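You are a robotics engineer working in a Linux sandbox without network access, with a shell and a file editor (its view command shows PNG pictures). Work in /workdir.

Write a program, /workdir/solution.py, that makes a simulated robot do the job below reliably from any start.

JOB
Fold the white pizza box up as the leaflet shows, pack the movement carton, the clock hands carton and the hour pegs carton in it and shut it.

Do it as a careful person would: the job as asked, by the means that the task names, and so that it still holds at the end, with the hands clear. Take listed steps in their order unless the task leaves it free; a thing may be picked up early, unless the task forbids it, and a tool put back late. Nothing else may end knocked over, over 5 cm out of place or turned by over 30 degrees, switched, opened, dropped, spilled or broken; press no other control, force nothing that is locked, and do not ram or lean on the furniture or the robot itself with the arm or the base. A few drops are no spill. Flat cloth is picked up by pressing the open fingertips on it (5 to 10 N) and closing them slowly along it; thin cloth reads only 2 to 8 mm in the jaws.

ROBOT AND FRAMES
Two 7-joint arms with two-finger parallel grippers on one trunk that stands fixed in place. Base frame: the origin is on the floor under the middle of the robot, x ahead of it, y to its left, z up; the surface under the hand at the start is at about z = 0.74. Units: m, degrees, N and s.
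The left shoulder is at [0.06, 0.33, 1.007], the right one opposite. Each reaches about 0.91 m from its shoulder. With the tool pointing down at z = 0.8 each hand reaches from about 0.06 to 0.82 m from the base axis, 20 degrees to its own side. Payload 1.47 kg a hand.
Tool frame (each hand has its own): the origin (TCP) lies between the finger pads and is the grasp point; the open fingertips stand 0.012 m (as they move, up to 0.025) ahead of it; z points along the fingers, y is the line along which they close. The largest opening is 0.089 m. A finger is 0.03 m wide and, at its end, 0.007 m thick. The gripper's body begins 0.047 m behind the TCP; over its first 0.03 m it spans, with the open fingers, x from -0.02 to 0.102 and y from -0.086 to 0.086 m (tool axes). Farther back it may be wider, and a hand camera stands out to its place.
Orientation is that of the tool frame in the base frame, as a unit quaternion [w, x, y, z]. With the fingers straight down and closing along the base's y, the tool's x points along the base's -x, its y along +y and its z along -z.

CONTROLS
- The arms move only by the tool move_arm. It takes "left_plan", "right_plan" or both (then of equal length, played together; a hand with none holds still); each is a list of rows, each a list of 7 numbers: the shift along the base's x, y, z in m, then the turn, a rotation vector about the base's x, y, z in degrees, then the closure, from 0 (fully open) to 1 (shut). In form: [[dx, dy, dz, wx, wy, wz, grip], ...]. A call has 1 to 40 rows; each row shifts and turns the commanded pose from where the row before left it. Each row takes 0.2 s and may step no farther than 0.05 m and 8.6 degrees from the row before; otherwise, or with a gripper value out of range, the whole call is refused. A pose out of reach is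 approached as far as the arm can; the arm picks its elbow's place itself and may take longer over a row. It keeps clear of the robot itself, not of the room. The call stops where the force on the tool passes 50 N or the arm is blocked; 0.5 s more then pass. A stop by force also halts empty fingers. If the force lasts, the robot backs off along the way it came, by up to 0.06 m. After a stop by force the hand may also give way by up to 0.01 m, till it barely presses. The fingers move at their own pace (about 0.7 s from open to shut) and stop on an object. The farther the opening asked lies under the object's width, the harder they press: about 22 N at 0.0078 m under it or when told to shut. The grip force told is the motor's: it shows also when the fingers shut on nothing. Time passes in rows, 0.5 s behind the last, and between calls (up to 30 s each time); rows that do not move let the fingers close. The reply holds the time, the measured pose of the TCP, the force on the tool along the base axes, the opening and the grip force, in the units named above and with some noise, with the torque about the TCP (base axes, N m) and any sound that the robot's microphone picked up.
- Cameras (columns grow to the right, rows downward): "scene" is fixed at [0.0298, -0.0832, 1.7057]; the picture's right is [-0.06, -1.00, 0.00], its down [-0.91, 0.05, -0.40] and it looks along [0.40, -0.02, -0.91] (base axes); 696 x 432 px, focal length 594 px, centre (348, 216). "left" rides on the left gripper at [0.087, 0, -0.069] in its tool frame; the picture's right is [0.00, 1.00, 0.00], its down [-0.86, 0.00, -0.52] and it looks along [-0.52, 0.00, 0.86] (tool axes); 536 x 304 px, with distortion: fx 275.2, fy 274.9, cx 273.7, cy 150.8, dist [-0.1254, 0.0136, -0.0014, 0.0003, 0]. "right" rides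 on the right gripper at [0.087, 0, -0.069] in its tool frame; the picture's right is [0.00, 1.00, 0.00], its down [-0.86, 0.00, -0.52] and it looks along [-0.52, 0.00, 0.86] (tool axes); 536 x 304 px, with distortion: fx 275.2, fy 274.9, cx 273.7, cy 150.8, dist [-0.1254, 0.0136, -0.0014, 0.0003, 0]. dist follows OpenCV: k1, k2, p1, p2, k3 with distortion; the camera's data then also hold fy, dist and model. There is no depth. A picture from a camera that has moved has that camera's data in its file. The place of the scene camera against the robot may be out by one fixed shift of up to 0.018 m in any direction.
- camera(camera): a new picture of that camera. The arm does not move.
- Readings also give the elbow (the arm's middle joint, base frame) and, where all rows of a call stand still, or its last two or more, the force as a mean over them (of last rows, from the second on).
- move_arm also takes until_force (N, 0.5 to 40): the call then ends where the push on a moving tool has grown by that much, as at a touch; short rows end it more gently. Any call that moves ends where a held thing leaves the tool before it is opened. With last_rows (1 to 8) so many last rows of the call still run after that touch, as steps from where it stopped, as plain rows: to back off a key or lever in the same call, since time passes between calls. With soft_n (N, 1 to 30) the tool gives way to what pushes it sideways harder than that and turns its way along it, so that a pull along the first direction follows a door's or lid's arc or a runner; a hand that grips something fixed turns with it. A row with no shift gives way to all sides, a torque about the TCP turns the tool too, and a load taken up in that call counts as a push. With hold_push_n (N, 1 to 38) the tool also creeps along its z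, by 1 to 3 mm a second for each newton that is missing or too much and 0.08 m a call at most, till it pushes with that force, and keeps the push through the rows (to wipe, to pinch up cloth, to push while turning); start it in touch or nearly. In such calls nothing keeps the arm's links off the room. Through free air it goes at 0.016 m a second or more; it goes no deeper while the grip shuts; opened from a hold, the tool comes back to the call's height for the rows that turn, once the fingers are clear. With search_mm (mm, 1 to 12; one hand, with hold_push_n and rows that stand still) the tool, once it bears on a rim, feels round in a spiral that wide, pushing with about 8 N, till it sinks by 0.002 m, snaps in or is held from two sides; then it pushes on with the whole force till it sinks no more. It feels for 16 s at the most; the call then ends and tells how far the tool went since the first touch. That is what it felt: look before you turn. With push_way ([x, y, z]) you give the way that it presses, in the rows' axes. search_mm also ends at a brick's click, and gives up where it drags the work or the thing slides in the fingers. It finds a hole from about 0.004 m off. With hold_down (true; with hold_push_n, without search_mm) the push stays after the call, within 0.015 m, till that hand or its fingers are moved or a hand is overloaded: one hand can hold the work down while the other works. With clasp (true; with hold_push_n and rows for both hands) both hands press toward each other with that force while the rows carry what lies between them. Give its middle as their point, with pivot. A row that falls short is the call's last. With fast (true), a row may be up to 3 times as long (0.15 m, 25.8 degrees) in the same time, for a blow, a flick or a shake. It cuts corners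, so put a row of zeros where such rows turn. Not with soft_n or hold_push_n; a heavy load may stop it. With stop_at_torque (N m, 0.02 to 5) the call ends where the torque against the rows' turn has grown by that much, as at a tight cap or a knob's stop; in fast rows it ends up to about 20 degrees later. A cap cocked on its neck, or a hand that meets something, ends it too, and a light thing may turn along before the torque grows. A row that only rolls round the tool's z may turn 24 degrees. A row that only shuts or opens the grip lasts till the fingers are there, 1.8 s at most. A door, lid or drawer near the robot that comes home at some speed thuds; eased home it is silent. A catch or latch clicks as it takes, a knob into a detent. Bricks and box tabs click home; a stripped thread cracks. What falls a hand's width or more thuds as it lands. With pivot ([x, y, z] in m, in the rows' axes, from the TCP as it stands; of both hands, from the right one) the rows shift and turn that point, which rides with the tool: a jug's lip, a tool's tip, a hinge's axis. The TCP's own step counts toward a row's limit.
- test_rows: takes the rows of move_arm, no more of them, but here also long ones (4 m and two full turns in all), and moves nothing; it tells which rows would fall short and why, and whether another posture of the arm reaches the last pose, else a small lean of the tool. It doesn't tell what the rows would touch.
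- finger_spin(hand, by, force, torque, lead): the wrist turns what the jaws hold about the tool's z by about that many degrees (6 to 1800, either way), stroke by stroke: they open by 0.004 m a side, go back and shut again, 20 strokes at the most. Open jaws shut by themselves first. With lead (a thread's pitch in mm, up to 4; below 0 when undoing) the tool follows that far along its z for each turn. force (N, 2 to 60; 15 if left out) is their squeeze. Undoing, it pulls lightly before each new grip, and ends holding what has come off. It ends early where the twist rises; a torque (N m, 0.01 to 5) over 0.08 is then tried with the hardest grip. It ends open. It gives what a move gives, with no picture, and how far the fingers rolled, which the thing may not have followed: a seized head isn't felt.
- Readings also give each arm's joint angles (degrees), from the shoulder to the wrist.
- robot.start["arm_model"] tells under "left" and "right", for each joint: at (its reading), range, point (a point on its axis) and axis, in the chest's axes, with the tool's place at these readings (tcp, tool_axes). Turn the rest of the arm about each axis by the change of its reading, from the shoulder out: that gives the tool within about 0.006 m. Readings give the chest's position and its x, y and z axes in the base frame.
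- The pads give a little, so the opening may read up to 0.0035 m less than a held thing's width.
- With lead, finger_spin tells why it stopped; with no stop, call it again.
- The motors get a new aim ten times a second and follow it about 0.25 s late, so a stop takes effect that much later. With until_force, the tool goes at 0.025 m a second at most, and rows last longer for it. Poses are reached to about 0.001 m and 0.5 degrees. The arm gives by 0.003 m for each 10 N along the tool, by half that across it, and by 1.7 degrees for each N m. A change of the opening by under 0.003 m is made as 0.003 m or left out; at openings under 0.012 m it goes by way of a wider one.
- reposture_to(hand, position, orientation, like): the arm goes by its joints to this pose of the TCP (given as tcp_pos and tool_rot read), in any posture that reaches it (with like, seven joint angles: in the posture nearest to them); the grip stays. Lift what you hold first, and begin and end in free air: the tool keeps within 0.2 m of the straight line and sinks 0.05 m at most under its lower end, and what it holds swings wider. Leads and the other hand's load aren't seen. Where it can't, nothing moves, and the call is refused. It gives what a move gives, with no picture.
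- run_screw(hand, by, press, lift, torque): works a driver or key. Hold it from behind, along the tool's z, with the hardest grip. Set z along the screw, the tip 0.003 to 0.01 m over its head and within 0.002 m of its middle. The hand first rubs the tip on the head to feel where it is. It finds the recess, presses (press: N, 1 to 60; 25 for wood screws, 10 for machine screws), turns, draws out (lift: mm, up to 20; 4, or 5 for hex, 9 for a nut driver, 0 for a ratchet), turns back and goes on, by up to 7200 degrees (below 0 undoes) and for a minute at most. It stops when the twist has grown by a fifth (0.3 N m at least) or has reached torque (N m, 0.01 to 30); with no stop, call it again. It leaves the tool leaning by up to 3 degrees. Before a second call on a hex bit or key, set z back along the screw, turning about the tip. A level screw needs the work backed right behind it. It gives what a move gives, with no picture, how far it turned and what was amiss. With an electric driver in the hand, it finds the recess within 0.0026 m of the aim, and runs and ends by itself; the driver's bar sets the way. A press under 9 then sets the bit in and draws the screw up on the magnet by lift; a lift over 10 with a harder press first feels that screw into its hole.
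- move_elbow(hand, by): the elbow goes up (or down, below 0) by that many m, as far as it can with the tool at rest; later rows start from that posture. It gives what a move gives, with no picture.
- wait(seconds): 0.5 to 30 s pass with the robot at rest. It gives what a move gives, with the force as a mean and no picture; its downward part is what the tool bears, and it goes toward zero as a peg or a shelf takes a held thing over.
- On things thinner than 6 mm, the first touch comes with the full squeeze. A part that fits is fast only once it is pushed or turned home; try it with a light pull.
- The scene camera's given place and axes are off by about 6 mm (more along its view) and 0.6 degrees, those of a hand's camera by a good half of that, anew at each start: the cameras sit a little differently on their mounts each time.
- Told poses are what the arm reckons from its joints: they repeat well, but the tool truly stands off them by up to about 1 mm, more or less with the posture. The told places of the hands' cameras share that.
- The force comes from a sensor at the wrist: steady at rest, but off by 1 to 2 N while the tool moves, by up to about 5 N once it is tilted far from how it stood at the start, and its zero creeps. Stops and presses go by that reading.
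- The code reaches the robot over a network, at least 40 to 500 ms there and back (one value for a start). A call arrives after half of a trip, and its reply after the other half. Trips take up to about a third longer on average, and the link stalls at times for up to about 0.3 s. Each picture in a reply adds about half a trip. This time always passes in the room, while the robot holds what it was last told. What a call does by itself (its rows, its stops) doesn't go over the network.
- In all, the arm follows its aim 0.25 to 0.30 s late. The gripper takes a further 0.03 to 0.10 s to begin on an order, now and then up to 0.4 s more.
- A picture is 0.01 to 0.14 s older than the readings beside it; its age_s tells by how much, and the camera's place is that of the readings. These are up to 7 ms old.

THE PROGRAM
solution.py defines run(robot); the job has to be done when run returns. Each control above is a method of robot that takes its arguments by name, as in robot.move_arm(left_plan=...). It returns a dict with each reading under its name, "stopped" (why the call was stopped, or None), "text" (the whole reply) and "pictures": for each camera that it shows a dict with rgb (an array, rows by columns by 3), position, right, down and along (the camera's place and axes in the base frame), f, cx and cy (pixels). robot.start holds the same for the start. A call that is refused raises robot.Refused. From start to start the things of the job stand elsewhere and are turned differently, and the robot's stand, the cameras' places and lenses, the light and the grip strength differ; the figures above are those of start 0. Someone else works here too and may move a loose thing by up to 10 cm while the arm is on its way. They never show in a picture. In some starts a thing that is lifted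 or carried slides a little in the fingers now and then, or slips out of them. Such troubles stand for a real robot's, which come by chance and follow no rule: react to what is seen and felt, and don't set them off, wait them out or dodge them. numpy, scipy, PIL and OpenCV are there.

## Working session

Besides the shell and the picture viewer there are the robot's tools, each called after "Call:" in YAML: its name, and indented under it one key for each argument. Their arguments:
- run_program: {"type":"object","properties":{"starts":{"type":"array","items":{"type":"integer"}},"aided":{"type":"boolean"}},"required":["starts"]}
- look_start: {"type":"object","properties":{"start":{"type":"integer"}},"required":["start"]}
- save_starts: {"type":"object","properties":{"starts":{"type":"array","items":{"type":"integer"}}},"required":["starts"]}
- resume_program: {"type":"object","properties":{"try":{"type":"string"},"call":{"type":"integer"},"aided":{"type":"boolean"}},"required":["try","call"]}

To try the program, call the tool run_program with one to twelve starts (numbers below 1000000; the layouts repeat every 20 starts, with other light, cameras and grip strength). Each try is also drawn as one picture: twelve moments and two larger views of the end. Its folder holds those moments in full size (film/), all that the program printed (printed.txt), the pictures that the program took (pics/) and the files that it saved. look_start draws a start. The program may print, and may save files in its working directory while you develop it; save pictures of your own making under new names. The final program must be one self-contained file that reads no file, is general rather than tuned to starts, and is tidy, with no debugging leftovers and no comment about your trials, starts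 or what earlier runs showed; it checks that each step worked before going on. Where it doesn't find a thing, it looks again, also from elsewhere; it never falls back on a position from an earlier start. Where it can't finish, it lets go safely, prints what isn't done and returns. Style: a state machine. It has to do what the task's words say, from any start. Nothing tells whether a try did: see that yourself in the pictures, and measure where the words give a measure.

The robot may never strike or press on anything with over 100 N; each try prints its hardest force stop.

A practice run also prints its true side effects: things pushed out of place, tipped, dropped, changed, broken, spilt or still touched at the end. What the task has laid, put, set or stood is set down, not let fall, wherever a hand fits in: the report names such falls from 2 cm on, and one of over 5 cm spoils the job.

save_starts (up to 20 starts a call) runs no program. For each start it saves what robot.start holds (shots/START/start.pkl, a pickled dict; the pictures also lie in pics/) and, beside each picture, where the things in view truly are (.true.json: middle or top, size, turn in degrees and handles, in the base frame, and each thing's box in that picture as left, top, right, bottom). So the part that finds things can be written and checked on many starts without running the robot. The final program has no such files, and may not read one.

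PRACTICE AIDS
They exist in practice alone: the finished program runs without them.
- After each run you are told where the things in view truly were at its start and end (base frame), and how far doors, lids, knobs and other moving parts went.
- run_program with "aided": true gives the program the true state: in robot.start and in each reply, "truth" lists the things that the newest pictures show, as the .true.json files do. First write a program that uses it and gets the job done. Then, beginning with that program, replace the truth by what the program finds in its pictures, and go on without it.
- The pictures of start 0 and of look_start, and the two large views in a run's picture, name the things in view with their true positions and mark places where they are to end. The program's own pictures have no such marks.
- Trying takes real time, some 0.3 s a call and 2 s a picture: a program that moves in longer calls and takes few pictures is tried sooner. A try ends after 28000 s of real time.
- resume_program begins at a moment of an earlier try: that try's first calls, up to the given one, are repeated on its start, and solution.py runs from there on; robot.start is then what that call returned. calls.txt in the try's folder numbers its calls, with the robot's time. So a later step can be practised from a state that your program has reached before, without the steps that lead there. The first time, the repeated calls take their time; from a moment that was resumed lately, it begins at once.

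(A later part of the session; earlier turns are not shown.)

View /workdir/v/sheet.png

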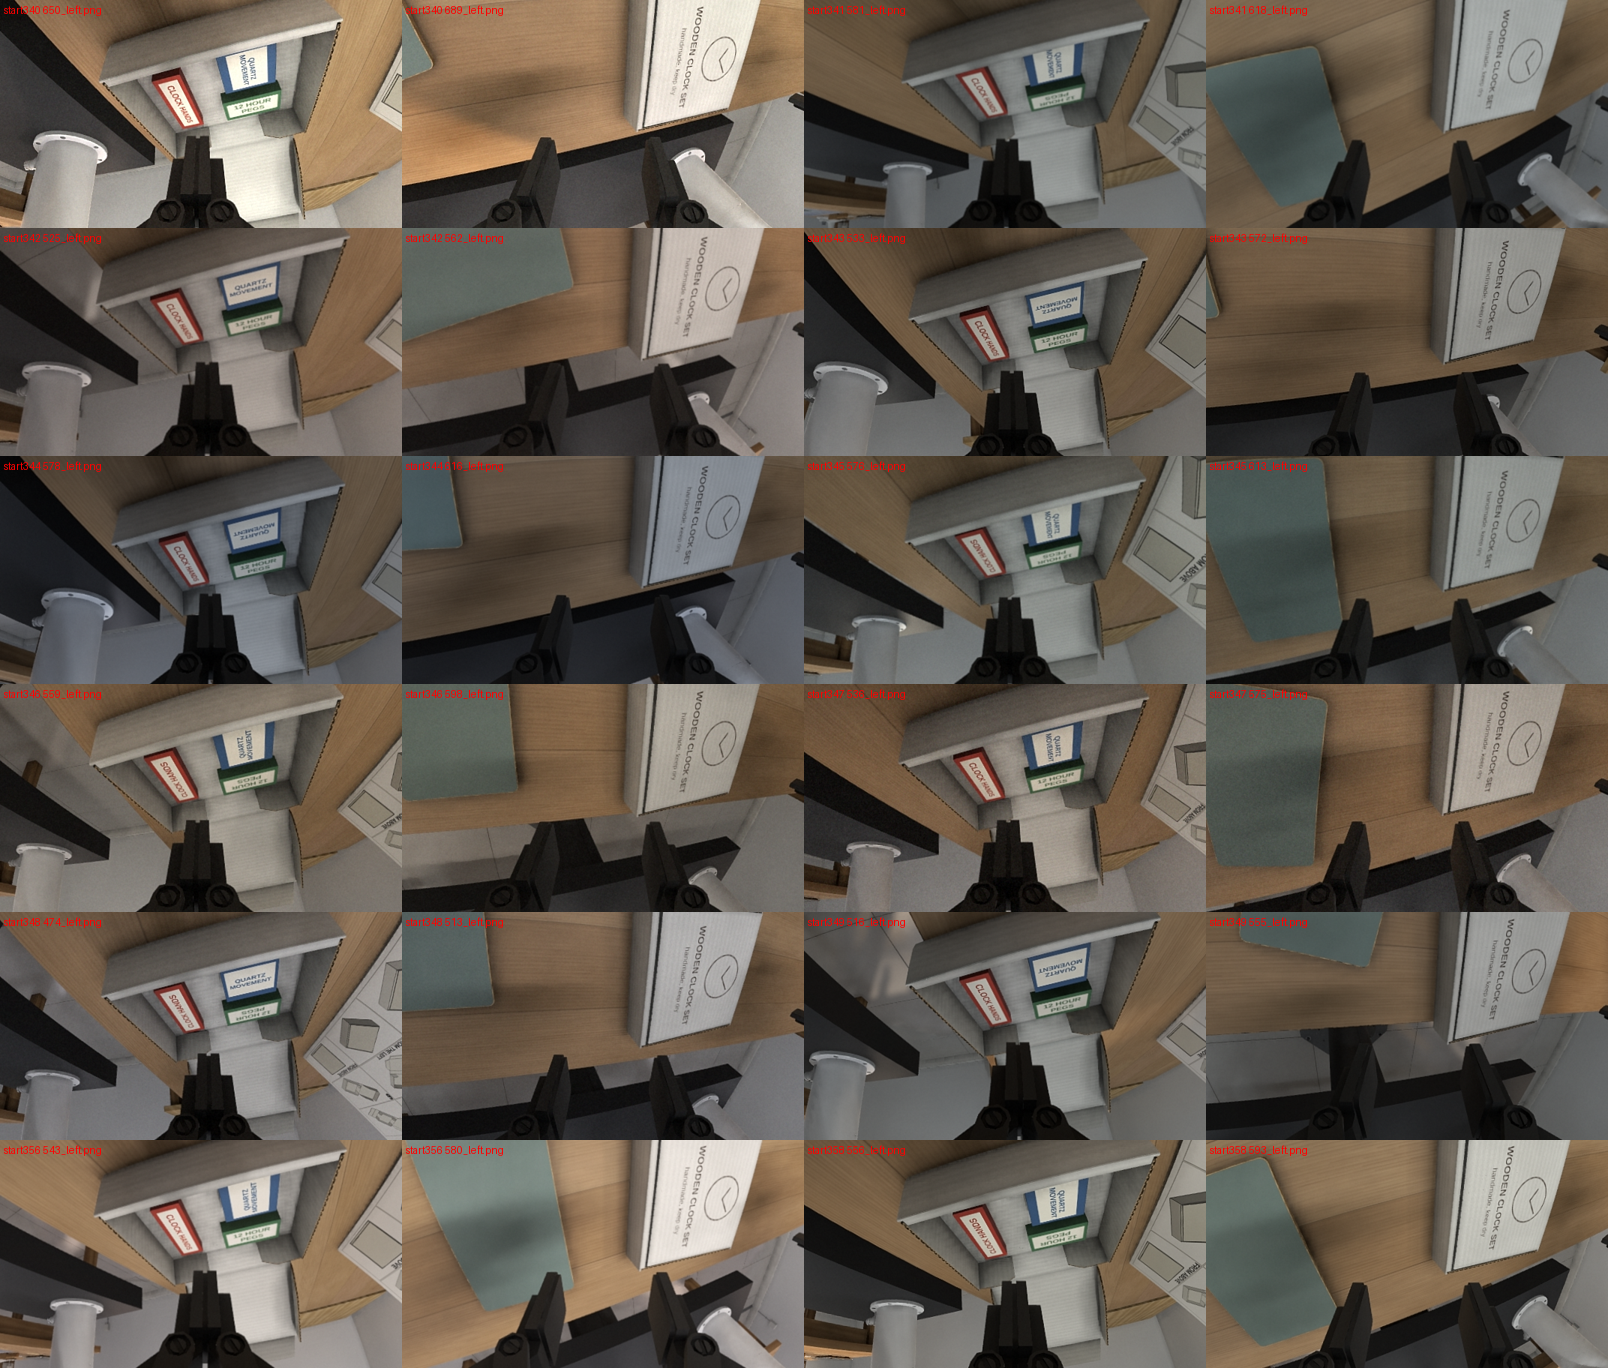

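View /workdir/runs/123_start346/film.png

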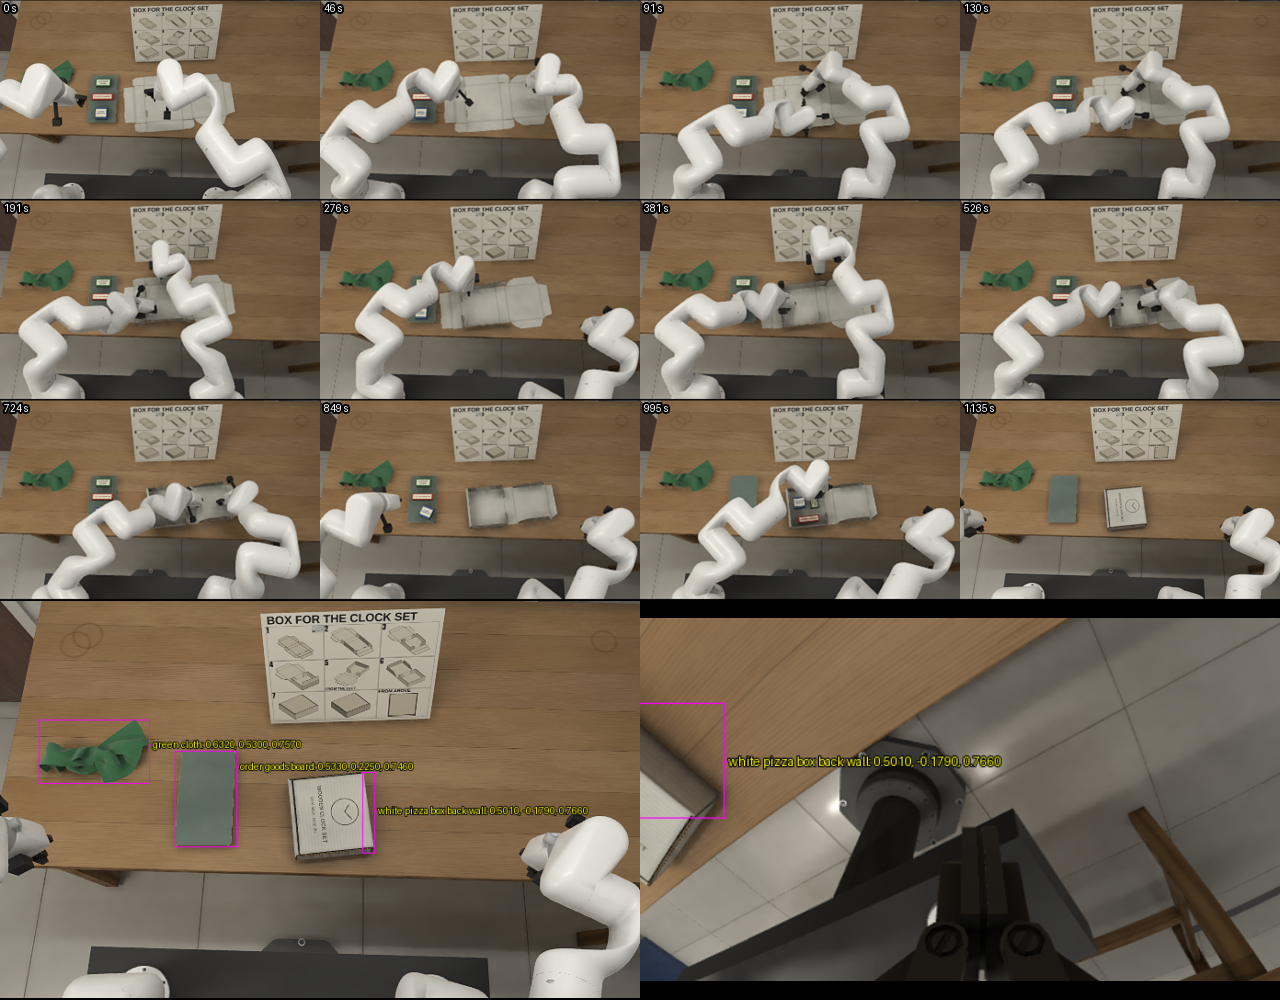

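```bash
cd /workdir && cmp solution.py keep/solution_123.py && echo same && wc -l solution.py && ls | head -50
```

```text
same
2322 solution.py
dev
keep
pics
runs
shots
solution.py
src
start0
v
```

Call:
run_program:
  starts: [350,351,352,353,354,355,357,359]

```text
start 350: the program ran to its end; ended at 1299 s after 609 calls; force stops 0; side effects: set works is still touched; picture: runs/124_start350/film.png
truly, at the start (base frame, m): white pizza box middle [0.416, -0.118, 0.741], turned 169.0 degrees; movement carton middle [0.329, 0.129, 0.763], turned -77.0 degrees; white pizza box inside top [0.416, -0.119, 0.743], turned 169.0 degrees; clock hands carton middle [0.412, 0.148, 0.76], turned -77.0 degrees; hour pegs carton middle [0.485, 0.165, 0.761], turned -77.0 degrees; order goods board middle [0.407, 0.147, 0.746], turned -77.0 degrees; white pizza box left side middle [0.535, -0.14, 0.741], turned to 0.0 degrees (shut 90.0, open 0.0); white pizza box front wall middle [0.438, -0.004, 0.741], turned to -0.0 degrees (shut 90.0, open 0.0); white pizza box wall top middle [0.443, 0.024, 0.741], turned to -0.0 degrees (shut 90.0, open 0.0); white pizza box left front ear middle [0.557, -0.025, 0.741], turned to -0.0 degrees (shut 90.0, open 0.0); white pizza box inner wall middle [0.448, 0.051, 0.741], turned to -0.0 degrees (shut 90.0, open 0.0); white pizza box back wall middle [0.395, -0.232, 0.741], turned to -0.0 degrees (shut 90.0, open 0.0); white pizza box right side middle [0.297, -0.095, 0.741], turned to 0.0 degrees (shut 90.0, open 0.0); white pizza box left back ear middle [0.514, -0.254, 0.741], turned to 0.0 degrees (shut 90.0, open 0.0); white pizza box right front ear middle [0.319, 0.02, 0.741], turned to 0.0 degrees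 (shut 90.0, open 0.0); box folding leaflet middle [0.686, -0.278, 0.873], turned -92.0 degrees
truly, at the end (base frame, m): white pizza box middle [0.337, -0.262, 0.742], turned -164.0 degrees; movement carton middle [0.427, 0.271, 1.061], turned -81.0 degrees; white pizza box inside top [0.337, -0.263, 0.743], turned -164.0 degrees; clock hands carton middle [0.412, 0.148, 0.76], turned -77.0 degrees; hour pegs carton middle [0.485, 0.165, 0.761], turned -77.0 degrees; white pizza box left side middle [0.43, -0.235, 0.766], turned to 89.3 degrees (shut 90.0, open 0.0); white pizza box left back ear middle [0.428, -0.329, 0.766], turned to 87.3 degrees (shut 90.0, open 0.0); white pizza box wall top middle [0.313, -0.177, 0.79], turned to 90.6 degrees (shut 90.0, open 0.0); white pizza box front wall middle [0.312, -0.173, 0.766], turned to 89.4 degrees (shut 90.0, open 0.0); white pizza box right back ear middle [0.295, -0.366, 0.766], turned to 89.1 degrees (shut 90.0, open 0.0); order goods board middle [0.407, 0.147, 0.746], turned -77.0 degrees; white pizza box back wall middle [0.369, -0.373, 0.742], turned to -0.0 degrees (shut 90.0, open 0.0); white pizza box right side middle [0.244, -0.288, 0.766], turned to 90.2 degrees (shut 90.0, open 0.0); box folding leaflet middle [0.686, -0.278, 0.873], turned -92.0 degrees; green cloth middle [0.482, 0.429, 0.757], its own corners [[0.441, 0.544, 0.741], [0.47, 0.452, 0.74], [0.598, 0.333, 0.741], [0.418, 0.392, 0.741]], 25% lying open; white pizza box left lid wing middle [0.487, -0.459, 0.76], turned to 97.1 degrees (shut 90.0, open 0.0)
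truly, parts that move: white pizza box left side turns from 90 (shut) to 0 (open) degrees: 0 at the start, 0 to 146.7 on the way, 89.3 at the end; white pizza box front wall turns from 90 (shut) to 0 (open) degrees: -0 at the start, -0 to 90.6 on the way, 89.4 at the end; white pizza box wall top turns from 90 (shut) to 0 (open) degrees: -0 at the start, -0 to 96 on the way, 90.6 at the end; white pizza box left front ear turns from 90 (shut) to 0 (open) degrees: -0 at the start, -28.1 to 149.4 on the way, 89.6 at the end; white pizza box inner wall turns from 90 (shut) to 0 (open) degrees: -0 at the start, -0 to 110.5 on the way, 88.5 at the end; white pizza box back wall turns from 90 (shut) to 0 (open) degrees: -0 at the start, -0.4 to 0.2 on the way, -0 at the end; white pizza box right side turns from 90 (shut) to 0 (open) degrees: 0 at the start, 0 to 153.1 on the way, 90.2 at the end; white pizza box left back ear turns from 90 (shut) to 0 (open) degrees: 0 at the start, -28 to 152.7 on the way, 87.3 at the end
pack the first carton: the fingers missed the movement carton
pack the first carton: the movement carton is not in view
pack the first carton: the movement carton is not in view
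pack the first carton: the movement carton is not in view
pack the first carton: the movement carton is not in view
pack the first carton: the movement carton is not in view
pack the first carton: the movement carton is not in view
pack the first carton: the movement carton is not in view
Not done: pack the first carton, pack the second carton, pack the third carton, crease the back wall, shut the lid, take the hands away

start 351: the program ran to its end; ended at 1043 s after 492 calls; force stops 0; side effects: none; picture: runs/124_start351/film.png
truly, at the start (base frame, m): white pizza box middle [0.477, -0.269, 0.741], turned 162.0 degrees; movement carton middle [0.593, 0.138, 0.763], turned 88.0 degrees; white pizza box inside top [0.476, -0.271, 0.743], turned 162.0 degrees; clock hands carton middle [0.508, 0.14, 0.76], turned 88.0 degrees; hour pegs carton middle [0.433, 0.142, 0.761], turned 88.0 degrees; order goods board middle [0.513, 0.14, 0.746], turned 88.0 degrees; white pizza box right side middle [0.362, -0.231, 0.741], turned to 0.0 degrees (shut 90.0, open 0.0); white pizza box right front ear middle [0.398, -0.12, 0.741], turned to -0.0 degrees (shut 90.0, open 0.0); white pizza box front wall middle [0.513, -0.159, 0.741], turned to -0.0 degrees (shut 90.0, open 0.0); white pizza box wall top middle [0.522, -0.132, 0.741], turned to -0.0 degrees (shut 90.0, open 0.0); white pizza box right back ear middle [0.326, -0.341, 0.741], turned to 0.0 degrees (shut 90.0, open 0.0); white pizza box inner wall middle [0.53, -0.106, 0.741], turned to 0.0 degrees (shut 90.0, open 0.0); white pizza box back wall middle [0.44, -0.38, 0.741], turned to -0.0 degrees (shut 90.0, open 0.0); white pizza box left side middle [0.592, -0.307, 0.741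], turned to 0.0 degrees (shut 90.0, open 0.0); white pizza box left front ear middle [0.628, -0.195, 0.741], turned to -0.0 degrees (shut 90.0, open 0.0); white pizza box left back ear middle [0.556, -0.417, 0.741], turned to 0.0 degrees (shut 90.0, open 0.0)
truly, at the end (base frame, m): white pizza box middle [0.501, -0.181, 0.741], turned 171.0 degrees; white pizza box back wall middle [0.487, -0.273, 0.766], turned to 87.4 degrees (shut 90.0, open 0.0); green cloth middle [0.582, 0.379, 0.757], its own corners [[0.541, 0.494, 0.741], [0.57, 0.403, 0.74], [0.698, 0.283, 0.741], [0.517, 0.343, 0.741]], 25% lying open; white pizza box left back ear middle [0.556, -0.279, 0.766], turned to 89.4 degrees (shut 90.0, open 0.0); white pizza box right lid wing middle [0.411, -0.171, 0.771], turned to 95.2 degrees (shut 90.0, open 0.0); white pizza box lid middle [0.5, -0.188, 0.79], turned to 92.6 degrees (shut 90.0, open 0.0); white pizza box right side middle [0.406, -0.167, 0.766], turned to 90.6 degrees (shut 90.0, open 0.0)
truly, parts that move: white pizza box right side turns from 90 (shut) to 0 (open) degrees: 0 at the start, 0 to 145.9 on the way, 90.6 at the end; white pizza box right front ear turns from 90 (shut) to 0 (open) degrees: -0 at the start, -27.4 to 148.8 on the way, 89.6 at the end; white pizza box front wall turns from 90 (shut) to 0 (open) degrees: -0 at the start, -0 to 90.9 on the way, 89.4 at the end; white pizza box wall top turns from 90 (shut) to 0 (open) degrees: -0 at the start, -0 to 97 on the way, 90.2 at the end; white pizza box right back ear turns from 90 (shut) to 0 (open) degrees: 0 at the start, -27.3 to 150.8 on the way, 89.5 at the end; white pizza box inner wall turns from 90 (shut) to 0 (open) degrees: 0 at the start, 0 to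 110.5 on the way, 88.9 at the end; white pizza box back wall turns from 90 (shut) to 0 (open) degrees: -0 at the start, -0.1 to 90.5 on the way, 87.4 at the end; white pizza box left side turns from 90 (shut) to 0 (open) degrees: 0 at the start, 0 to 145.4 on the way, 89.2 at the end
The box is folded, packed and shut.

start 352: the program ran to its end; ended at 933 s after 493 calls; force stops 0; side effects: none; picture: runs/124_start352/film.png
truly, at the start (base frame, m): white pizza box middle [0.428, -0.166, 0.741], turned 179.0 degrees; movement carton middle [0.358, 0.14, 0.763], turned -90.0 degrees; white pizza box inside top [0.428, -0.168, 0.743], turned 179.0 degrees; clock hands carton middle [0.443, 0.14, 0.76], turned -90.0 degrees; hour pegs carton middle [0.518, 0.14, 0.761], turned -90.0 degrees; box folding leaflet middle [0.74, -0.172, 0.873], turned -86.0 degrees; order goods board middle [0.438, 0.14, 0.746], turned -90.0 degrees; white pizza box left side middle [0.55, -0.167, 0.741], turned to 0.0 degrees (shut 90.0, open 0.0); white pizza box left back ear middle [0.548, -0.283, 0.741], turned to 0.0 degrees (shut 90.0, open 0.0); white pizza box inner wall middle [0.43, 0.005, 0.741], turned to 0.0 degrees (shut 90.0, open 0.0); white pizza box wall top middle [0.43, -0.022, 0.741], turned to -0.0 degrees (shut 90.0, open 0.0); white pizza box left front ear middle [0.551, -0.05, 0.741], turned to -0.0 degrees (shut 90.0, open 0.0); white pizza box back wall middle [0.427, -0.282, 0.741], turned to -0.0 degrees (shut 90.0, open 0.0); white pizza box left lid wing middle [0.537, -0.398, 0.741], turned to 0.0 degrees (shut 90.0, open 0.0); white pizza box front wall middle [0.43, -0.05, 0.741], turned to -0.0 degrees (shut 90.0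, open 0.0); white pizza box right front ear middle [0.309, -0.047, 0.741], turned to -0.0 degrees (shut 90.0, open 0.0)
truly, at the end (base frame, m): white pizza box middle [0.439, -0.171, 0.741], turned 179.0 degrees; green cloth middle [0.532, 0.429, 0.757], its own corners [[0.491, 0.544, 0.741], [0.52, 0.453, 0.74], [0.648, 0.333, 0.741], [0.467, 0.393, 0.741]], 25% lying open; white pizza box back wall middle [0.439, -0.264, 0.766], turned to 87.4 degrees (shut 90.0, open 0.0); white pizza box left back ear middle [0.508, -0.26, 0.766], turned to 89.4 degrees (shut 90.0, open 0.0); white pizza box right lid wing middle [0.349, -0.174, 0.771], turned to 95.4 degrees (shut 90.0, open 0.0); white pizza box lid middle [0.439, -0.178, 0.79], turned to 92.9 degrees (shut 90.0, open 0.0); white pizza box right side middle [0.343, -0.17, 0.766], turned to 89.7 degrees (shut 90.0, open 0.0); white pizza box left lid wing middle [0.531, -0.176, 0.771], turned to 90.8 degrees (shut 90.0, open 0.0); white pizza box left side middle [0.536, -0.172, 0.766], turned to 89.7 degrees (shut 90.0, open 0.0); order goods board middle [0.438, 0.14, 0.746], turned -90.0 degrees
truly, parts that move: white pizza box left side turns from 90 (shut) to 0 (open) degrees: 0 at the start, 0 to 146.1 on the way, 89.7 at the end; white pizza box left back ear turns from 90 (shut) to 0 (open) degrees: 0 at the start, -27.9 to 151.4 on the way, 89.4 at the end; white pizza box inner wall turns from 90 (shut) to 0 (open) degrees: 0 at the start, 0 to 110.7 on the way, 84.6 at the end; white pizza box wall top turns from 90 (shut) to 0 (open) degrees: -0 at the start, -0 to 96.5 on the way, 94.5 at the end; white pizza box left front ear turns from 90 (shut) to 0 (open) degrees: -0 at the start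, -27.9 to 147.6 on the way, 89.6 at the end; white pizza box back wall turns from 90 (shut) to 0 (open) degrees: -0 at the start, -0.1 to 90.5 on the way, 87.4 at the end; white pizza box left lid wing turns from 90 (shut) to 0 (open) degrees: 0 at the start, 0 to 166.3 on the way, 90.8 at the end; white pizza box front wall turns from 90 (shut) to 0 (open) degrees: -0 at the start, -0 to 90.6 on the way, 89.5 at the end
The box is folded, packed and shut.

start 353: the program ran to its end; ended at 1013 s after 481 calls; force stops 0; side effects: none; picture: runs/124_start353/film.png
truly, at the start (base frame, m): white pizza box middle [0.504, -0.232, 0.741], turned -179.0 degrees; movement carton middle [0.56, 0.075, 0.763], turned 81.0 degrees; white pizza box inside top [0.504, -0.233, 0.743], turned -179.0 degrees; clock hands carton middle [0.476, 0.089, 0.76], turned 81.0 degrees; hour pegs carton middle [0.402, 0.101, 0.761], turned 81.0 degrees; order goods board middle [0.481, 0.088, 0.746], turned 81.0 degrees; white pizza box right side middle [0.382, -0.234, 0.741], turned to 0.0 degrees (shut 90.0, open 0.0); white pizza box right front ear middle [0.38, -0.117, 0.741], turned to -0.0 degrees (shut 90.0, open 0.0); white pizza box inner wall middle [0.5, -0.06, 0.741], turned to 0.0 degrees (shut 90.0, open 0.0); white pizza box right back ear middle [0.385, -0.35, 0.741], turned to 0.0 degrees (shut 90.0, open 0.0); white pizza box front wall middle [0.501, -0.115, 0.741], turned to -0.0 degrees (shut 90.0, open 0.0); white pizza box wall top middle [0.5, -0.088, 0.741], turned to -0.0 degrees (shut 90.0, open 0.0); white pizza box back wall middle [0.506, -0.348, 0.741], turned to -0.0 degrees (shut 90.0, open 0.0); white pizza box left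 side middle [0.625, -0.229, 0.741], turned to 0.0 degrees (shut 90.0, open 0.0); white pizza box left front ear middle [0.622, -0.112, 0.741], turned to -0.0 degrees (shut 90.0, open 0.0); white pizza box right lid wing middle [0.398, -0.465, 0.741], turned to 0.0 degrees (shut 90.0, open 0.0)
truly, at the end (base frame, m): white pizza box middle [0.458, -0.187, 0.741], turned 179.0 degrees; white pizza box inside top [0.458, -0.189, 0.743], turned 179.0 degrees; white pizza box back wall middle [0.457, -0.28, 0.766], turned to 87.5 degrees (shut 90.0, open 0.0); white pizza box left back ear middle [0.527, -0.276, 0.766], turned to 89.4 degrees (shut 90.0, open 0.0); white pizza box right lid wing middle [0.368, -0.19, 0.77], turned to 95.8 degrees (shut 90.0, open 0.0); green cloth middle [0.582, 0.329, 0.757], its own corners [[0.541, 0.444, 0.741], [0.57, 0.353, 0.74], [0.698, 0.233, 0.741], [0.517, 0.293, 0.741]], 25% lying open; white pizza box right side middle [0.362, -0.186, 0.766], turned to 90.3 degrees (shut 90.0, open 0.0); white pizza box lid middle [0.458, -0.194, 0.789], turned to 93.2 degrees (shut 90.0, open 0.0); white pizza box left lid wing middle [0.55, -0.192, 0.77], turned to 90.4 degrees (shut 90.0, open 0.0); white pizza box left side middle [0.555, -0.188, 0.766], turned to 89.3 degrees (shut 90.0, open 0.0)
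truly, parts that move: white pizza box right side turns from 90 (shut) to 0 (open) degrees: 0 at the start, 0 to 146.9 on the way, 90.3 at the end; white pizza box right front ear turns from 90 (shut) to 0 (open) degrees: -0 at the start, -28.9 to 150 on the way, 89.6 at the end; white pizza box inner wall turns from 90 (shut) to 0 (open) degrees: 0 at the start, 0 to 110 on the way, 87.7 at the end; white pizza box right back ear turns from 90 (shut) to 0 (open) degrees: 0 at the start, -28.9 to 154.1 on the way, 89.4 at the end; white pizza box front wall turns from 90 (shut) to 0 (open) degrees: -0 at the start, -0 to 90.6 on the way, 89.4 at the end; white pizza box wall top turns from 90 (shut) to 0 (open) degrees: -0 at the start, -0 to 96.9 on the way, 91.5 at the end; white pizza box back wall turns from 90 (shut) to 0 (open) degrees: -0 at the start, -0.1 to 90.5 on the way, 87.5 at the end; white pizza box left side turns from 90 (shut) to 0 (open) degrees: 0 at the start, 0 to 147.6 on the way, 89.3 at the end
The box is folded, packed and shut.

start 354: the program ran to its end; ended at 999 s after 522 calls; force stops 0; side effects: none; picture: runs/124_start354/film.png
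truly, at the start (base frame, m): white pizza box middle [0.498, -0.304, 0.741], turned -176.0 degrees; movement carton middle [0.382, 0.107, 0.763], turned -104.0 degrees; white pizza box inside top [0.498, -0.306, 0.743], turned -176.0 degrees; clock hands carton middle [0.465, 0.087, 0.76], turned -104.0 degrees; hour pegs carton middle [0.538, 0.069, 0.761], turned -104.0 degrees; order goods board middle [0.46, 0.088, 0.746], turned -104.0 degrees; white pizza box right side middle [0.377, -0.312, 0.741], turned to 0.0 degrees (shut 90.0, open 0.0); white pizza box right front ear middle [0.369, -0.195, 0.741], turned to -0.0 degrees (shut 90.0, open 0.0); green cloth middle [0.582, 0.329, 0.757], its own corners [[0.541, 0.444, 0.741], [0.57, 0.353, 0.74], [0.698, 0.233, 0.741], [0.517, 0.293, 0.741]], 25% lying open; white pizza box front wall middle [0.49, -0.188, 0.741], turned to -0.0 degrees (shut 90.0, open 0.0); white pizza box inner wall middle [0.486, -0.133, 0.741], turned to 0.0 degrees (shut 90.0, open 0.0); white pizza box wall top middle [0.488, -0.16, 0.741], turned to -0.0 degrees (shut 90.0, open 0.0); white pizza box right back ear middle [0.386, -0.428, 0.741], turned to 0.0 degrees (shut 90.0, open 0.0); white pizza box back wall middle [0.507, -0.42, 0.741], turned to -0.0 degrees (shut 90.0, open 0.0); white pizza box left side middle [0.619, -0.295, 0.741], turned to 0.0 degrees (shut 90.0, open 0.0); white pizza box left front ear middle [0.611, -0.178, 0.741], turned to -0.0 degrees (shut 90.0, open 0.0)
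truly, at the end (base frame, m): white pizza box middle [0.432, -0.195, 0.741], turned -172.0 degrees; white pizza box back wall middle [0.445, -0.286, 0.766], turned to 87.5 degrees (shut 90.0, open 0.0); white pizza box right lid wing middle [0.343, -0.211, 0.771], turned to 95.4 degrees (shut 90.0, open 0.0); white pizza box right side middle [0.336, -0.208, 0.766], turned to 89.9 degrees (shut 90.0, open 0.0); white pizza box left back ear middle [0.513, -0.272, 0.766], turned to 89.4 degrees (shut 90.0, open 0.0); white pizza box lid middle [0.433, -0.202, 0.79], turned to 92.8 degrees (shut 90.0, open 0.0); green cloth middle [0.582, 0.329, 0.757], its own corners [[0.541, 0.444, 0.741], [0.57, 0.353, 0.74], [0.698, 0.233, 0.741], [0.517, 0.293, 0.741]], 25% lying open; white pizza box left lid wing middle [0.521, -0.186, 0.771], turned to 97.0 degrees (shut 90.0, open 0.0); white pizza box left side middle [0.528, -0.181, 0.766], turned to 89.3 degrees (shut 90.0, open 0.0); white pizza box wall top middle [0.419, -0.107, 0.79], turned to 91.4 degrees (shut 90.0, open 0.0)
truly, parts that move: white pizza box right side turns from 90 (shut) to 0 (open) degrees: 0 at the start, 0 to 147.2 on the way, 89.9 at the end; white pizza box right front ear turns from 90 (shut) to 0 (open) degrees: -0 at the start, -29.6 to 147.6 on the way, 89.6 at the end; white pizza box front wall turns from 90 (shut) to 0 (open) degrees: -0 at the start, -0 to 90.5 on the way, 89.4 at the end; white pizza box inner wall turns from 90 (shut) to 0 (open) degrees: 0 at the start, 0 to 110.1 on the way, 87.8 at the end; white pizza box wall top turns from 90 (shut) to 0 (open) degrees: -0 at the start, -0 to 96.6 on the way, 91.4 at the end; white pizza box right back ear turns from 90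 (shut) to 0 (open) degrees: 0 at the start, -29.6 to 153 on the way, 89.4 at the end; white pizza box back wall turns from 90 (shut) to 0 (open) degrees: -0 at the start, -0.2 to 90.5 on the way, 87.5 at the end; white pizza box left side turns from 90 (shut) to 0 (open) degrees: 0 at the start, 0 to 146.2 on the way, 89.3 at the end
The box is folded, packed and shut.

start 355: the program ran to its end; ended at 1148 s after 548 calls; force stops 0; side effects: none; picture: runs/124_start355/film.png
truly, at the start (base frame, m): white pizza box middle [0.448, -0.061, 0.741], turned 161.0 degrees; movement carton middle [0.354, 0.162, 0.763], turned -82.0 degrees; white pizza box inside top [0.448, -0.063, 0.743], turned 161.0 degrees; clock hands carton middle [0.439, 0.173, 0.76], turned -82.0 degrees; hour pegs carton middle [0.513, 0.184, 0.761], turned -82.0 degrees; white pizza box back wall middle [0.41, -0.171, 0.741], turned to -0.0 degrees (shut 90.0, open 0.0); white pizza box left back ear middle [0.524, -0.211, 0.741], turned to 0.0 degrees (shut 90.0, open 0.0); white pizza box lid middle [0.373, -0.276, 0.741], turned to -0.0 degrees (shut 90.0, open 0.0); white pizza box left side middle [0.562, -0.101, 0.741], turned to -0.0 degrees (shut 90.0, open 0.0); white pizza box right back ear middle [0.296, -0.13, 0.741], turned to 0.0 degrees (shut 90.0, open 0.0); white pizza box left lid wing middle [0.476, -0.316, 0.741], turned to 0.0 degrees (shut 90.0, open 0.0); white pizza box right side middle [0.334, -0.021, 0.741], turned to 0.0 degrees (shut 90.0, open 0.0); order goods board middle [0.434, 0.173, 0.746], turned -82.0 degrees; white pizza box right lid wing middle [0.267, -0.242, 0.741], turned to 0.0 degrees (shut 90.0, open 0.0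); green cloth middle [0.532, 0.479, 0.757], its own corners [[0.491, 0.594, 0.741], [0.52, 0.503, 0.74], [0.648, 0.383, 0.741], [0.467, 0.443, 0.741]], 25% lying open; white pizza box front wall middle [0.487, 0.048, 0.741], turned to -0.0 degrees (shut 90.0, open 0.0)
truly, at the end (base frame, m): white pizza box middle [0.49, -0.115, 0.741], turned 172.0 degrees; green cloth middle [0.532, 0.479, 0.757], its own corners [[0.491, 0.594, 0.741], [0.52, 0.503, 0.74], [0.648, 0.383, 0.741], [0.467, 0.443, 0.741]], 25% lying open; white pizza box back wall middle [0.476, -0.207, 0.766], turned to 87.5 degrees (shut 90.0, open 0.0); order goods board middle [0.434, 0.172, 0.746], turned -82.0 degrees; white pizza box left back ear middle [0.545, -0.213, 0.766], turned to 89.4 degrees (shut 90.0, open 0.0)
truly, parts that move: white pizza box back wall turns from 90 (shut) to 0 (open) degrees: -0 at the start, -0.2 to 90.5 on the way, 87.5 at the end; white pizza box left back ear turns from 90 (shut) to 0 (open) degrees: 0 at the start, -28.4 to 153.2 on the way, 89.4 at the end; white pizza box lid turns from 90 (shut) to 0 (open) degrees: -0 at the start, -0.4 to 92.9 on the way, 92.9 at the end; white pizza box left side turns from 90 (shut) to 0 (open) degrees: -0 at the start, -0 to 146.7 on the way, 89.3 at the end; white pizza box right back ear turns from 90 (shut) to 0 (open) degrees: 0 at the start, -35.6 to 153.7 on the way, 89.4 at the end; white pizza box left lid wing turns from 90 (shut) to 0 (open) degrees: 0 at the start, 0 to 169.2 on the way, 98.7 at the end; white pizza box right side turns from 90 (shut) to 0 (open) degrees: 0 at the start, 0 to 148.3 on the way, 89.3 at the end; white pizza box right lid wing turns from 90 (shut) to 0 (open) degrees: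 0 at the start, 0 to 165.7 on the way, 96.6 at the end
find the things: the box is not where it was
pack the second carton: the fingers did not get down beside the clock hands carton
The box is folded, packed and shut.

start 357: the program ran to its end; ended at 1017 s after 508 calls; force stops 0; side effects: none; picture: runs/124_start357/film.png
truly, at the start (base frame, m): white pizza box middle [0.472, -0.173, 0.741], turned -169.0 degrees; movement carton middle [0.37, 0.173, 0.763], turned -109.0 degrees; white pizza box inside top [0.473, -0.175, 0.743], turned -169.0 degrees; clock hands carton middle [0.451, 0.146, 0.76], turned -109.0 degrees; hour pegs carton middle [0.522, 0.123, 0.761], turned -109.0 degrees; white pizza box right side middle [0.353, -0.196, 0.741], turned to 0.0 degrees (shut 90.0, open 0.0); order goods board middle [0.446, 0.148, 0.746], turned -109.0 degrees; white pizza box back wall middle [0.494, -0.287, 0.741], turned to -0.0 degrees (shut 90.0, open 0.0); white pizza box right back ear middle [0.375, -0.309, 0.741], turned to 0.0 degrees (shut 90.0, open 0.0); white pizza box front wall middle [0.451, -0.059, 0.741], turned to -0.0 degrees (shut 90.0, open 0.0); white pizza box right front ear middle [0.332, -0.08, 0.741], turned to -0.0 degrees (shut 90.0, open 0.0); white pizza box wall top middle [0.446, -0.032, 0.741], turned to -0.0 degrees (shut 90.0, open 0.0); white pizza box left side middle [0.592, -0.151, 0.741], turned to 0.0 degrees (shut 90.0, open 0.0); white pizza box inner wall middle [0.441, -0.005, 0.741], turned to 0.0 degrees (shut 90.0, open 0.0); white pizza box left back ear middle [0.613, -0.264, 0.741], turned to 0.0 degrees (shut 90.0, open 0.0); white pizza box left front ear middle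 [0.57, -0.035, 0.741], turned to -0.0 degrees (shut 90.0, open 0.0)
truly, at the end (base frame, m): white pizza box middle [0.413, -0.214, 0.741], turned 180.0 degrees; white pizza box back wall middle [0.413, -0.307, 0.766], turned to 87.4 degrees (shut 90.0, open 0.0); green cloth middle [0.532, 0.429, 0.757], its own corners [[0.491, 0.544, 0.741], [0.52, 0.453, 0.74], [0.648, 0.333, 0.741], [0.467, 0.393, 0.741]], 25% lying open; white pizza box left back ear middle [0.482, -0.303, 0.766], turned to 89.4 degrees (shut 90.0, open 0.0); white pizza box lid middle [0.413, -0.221, 0.79], turned to 92.6 degrees (shut 90.0, open 0.0); white pizza box right lid wing middle [0.324, -0.217, 0.771], turned to 96.6 degrees (shut 90.0, open 0.0); white pizza box right side middle [0.317, -0.213, 0.766], turned to 91.2 degrees (shut 90.0, open 0.0); white pizza box left lid wing middle [0.504, -0.219, 0.771], turned to 95.1 degrees (shut 90.0, open 0.0); white pizza box left side middle [0.51, -0.215, 0.766], turned to 89.4 degrees (shut 90.0, open 0.0); white pizza box wall top middle [0.414, -0.126, 0.79], turned to 91.6 degrees (shut 90.0, open 0.0); white pizza box lid flap middle [0.414, -0.134, 0.77], turned to 87.0 degrees (shut 90.0, open 0.0); white pizza box inner wall middle [0.414, -0.129, 0.766], turned to 87.5 degrees (shut 90.0, open 0.0); order goods board middle [0.446, 0.148, 0.746], turned -109.0 degrees; white pizza box front wall middle [0.414, -0.122, 0.766], turned to 89.4 degrees (shut 90.0, open 0.0)
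truly, parts that move: white pizza box right side turns from 90 (shut) to 0 (open) degrees: 0 at the start, 0 to 147.7 on the way, 91.2 at the end; white pizza box back wall turns from 90 (shut) to 0 (open) degrees: -0 at the start, -0.1 to 90.5 on the way, 87.4 at the end; white pizza box right back ear turns from 90 (shut) to 0 (open) degrees: 0 at the start, -32.8 to 151 on the way, 89.5 at the end; white pizza box front wall turns from 90 (shut) to 0 (open) degrees: -0 at the start, -0 to 90.8 on the way, 89.4 at the end; white pizza box right front ear turns from 90 (shut) to 0 (open) degrees: -0 at the start, -32.9 to 147.2 on the way, 89.6 at the end; white pizza box wall top turns from 90 (shut) to 0 (open) degrees: -0 at the start, -0 to 97.2 on the way, 91.6 at the end; white pizza box left side turns from 90 (shut) to 0 (open) degrees: 0 at the start, 0 to 145.5 on the way, 89.4 at the end; white pizza box inner wall turns from 90 (shut) to 0 (open) degrees: 0 at the start, 0 to 109.8 on the way, 87.5 at the end
The box is folded, packed and shut.

start 359: the program ran to its end; ended at 1083 s after 595 calls; force stops 0; side effects: none; picture: runs/124_start359/film.png
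truly, at the start (base frame, m): white pizza box middle [0.515, -0.295, 0.741], turned -167.0 degrees; movement carton middle [0.62, 0.063, 0.763], turned 107.0 degrees; white pizza box inside top [0.515, -0.297, 0.743], turned -167.0 degrees; clock hands carton middle [0.538, 0.039, 0.76], turned 107.0 degrees; hour pegs carton middle [0.466, 0.017, 0.761], turned 107.0 degrees; white pizza box right side middle [0.396, -0.322, 0.741], turned to 0.0 degrees (shut 90.0, open 0.0); white pizza box right front ear middle [0.371, -0.207, 0.741], turned to -0.0 degrees (shut 90.0, open 0.0); order goods board middle [0.543, 0.04, 0.746], turned 107.0 degrees; white pizza box front wall middle [0.489, -0.182, 0.741], turned to -0.0 degrees (shut 90.0, open 0.0); white pizza box right back ear middle [0.422, -0.435, 0.741], turned to 0.0 degrees (shut 90.0, open 0.0); white pizza box wall top middle [0.483, -0.155, 0.741], turned to -0.0 degrees (shut 90.0, open 0.0); white pizza box inner wall middle [0.477, -0.128, 0.741], turned to 0.0 degrees (shut 90.0, open 0.0); white pizza box back wall middle [0.54, -0.409, 0.741], turned to -0.0 degrees (shut 90.0, open 0.0); white pizza box left side middle [0.633, -0.269, 0.741], turned to 0.0 degrees (shut 90.0, open 0.0); white pizza box left front ear middle [0.607, -0.154, 0.741], turned to -0.0 degrees (shut 90.0, open 0.0); white pizza box right lid wing middle [0.456, -0.545, 0.741], turned to 0.0 degrees (shut 90.0, open 0.0)
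truly, at the end (base frame, m): white pizza box middle [0.399, -0.212, 0.741], turned 179.0 degrees; white pizza box inside top [0.399, -0.214, 0.743], turned 179.0 degrees; white pizza box back wall middle [0.398, -0.305, 0.766], turned to 87.5 degrees (shut 90.0, open 0.0); white pizza box left back ear middle [0.468, -0.301, 0.766], turned to 89.4 degrees (shut 90.0, open 0.0); white pizza box lid middle [0.399, -0.219, 0.79], turned to 93.0 degrees (shut 90.0, open 0.0); white pizza box right lid wing middle [0.309, -0.215, 0.771], turned to 94.9 degrees (shut 90.0, open 0.0); white pizza box right side middle [0.303, -0.211, 0.766], turned to 89.6 degrees (shut 90.0, open 0.0); green cloth middle [0.582, 0.329, 0.757], its own corners [[0.541, 0.444, 0.741], [0.57, 0.352, 0.74], [0.698, 0.233, 0.741], [0.518, 0.292, 0.741]], 25% lying open; white pizza box left lid wing middle [0.489, -0.217, 0.771], turned to 96.5 degrees (shut 90.0, open 0.0); white pizza box left side middle [0.496, -0.213, 0.766], turned to 89.4 degrees (shut 90.0, open 0.0); white pizza box wall top middle [0.4, -0.123, 0.79], turned to 91.1 degrees (shut 90.0, open 0.0); white pizza box lid flap middle [0.4, -0.132, 0.769], turned to 86.6 degrees (shut 90.0, open 0.0); white pizza box inner wall middle [0.4, -0.127, 0.766], turned to 88.1 degrees (shut 90.0, open 0.0); white pizza box front wall middle [0.4, -0.12, 0.766], turned to 89.4 degrees (shut 90.0, open 0.0)
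truly, parts that move: white pizza box right side turns from 90 (shut) to 0 (open) degrees: 0 at the start, 0 to 146.5 on the way, 89.6 at the end; white pizza box right front ear turns from 90 (shut) to 0 (open) degrees: -0 at the start, -27.9 to 148.6 on the way, 89.6 at the end; white pizza box front wall turns from 90 (shut) to 0 (open) degrees: -0 at the start, -0 to 90.6 on the way, 89.4 at the end; white pizza box right back ear turns from 90 (shut) to 0 (open) degrees: 0 at the start, -27.9 to 155.1 on the way, 89.4 at the end; white pizza box wall top turns from 90 (shut) to 0 (open) degrees: -0 at the start, -0 to 97 on the way, 91.1 at the end; white pizza box inner wall turns from 90 (shut) to 0 (open) degrees: 0 at the start, 0 to 109.8 on the way, 88.1 at the end; white pizza box back wall turns from 90 (shut) to 0 (open) degrees: -0 at the start, -0.1 to 90.5 on the way, 87.5 at the end; white pizza box left side turns from 90 (shut) to 0 (open) degrees: 0 at the start, 0 to 146.8 on the way, 89.4 at the end
The box is folded, packed and shut.
```

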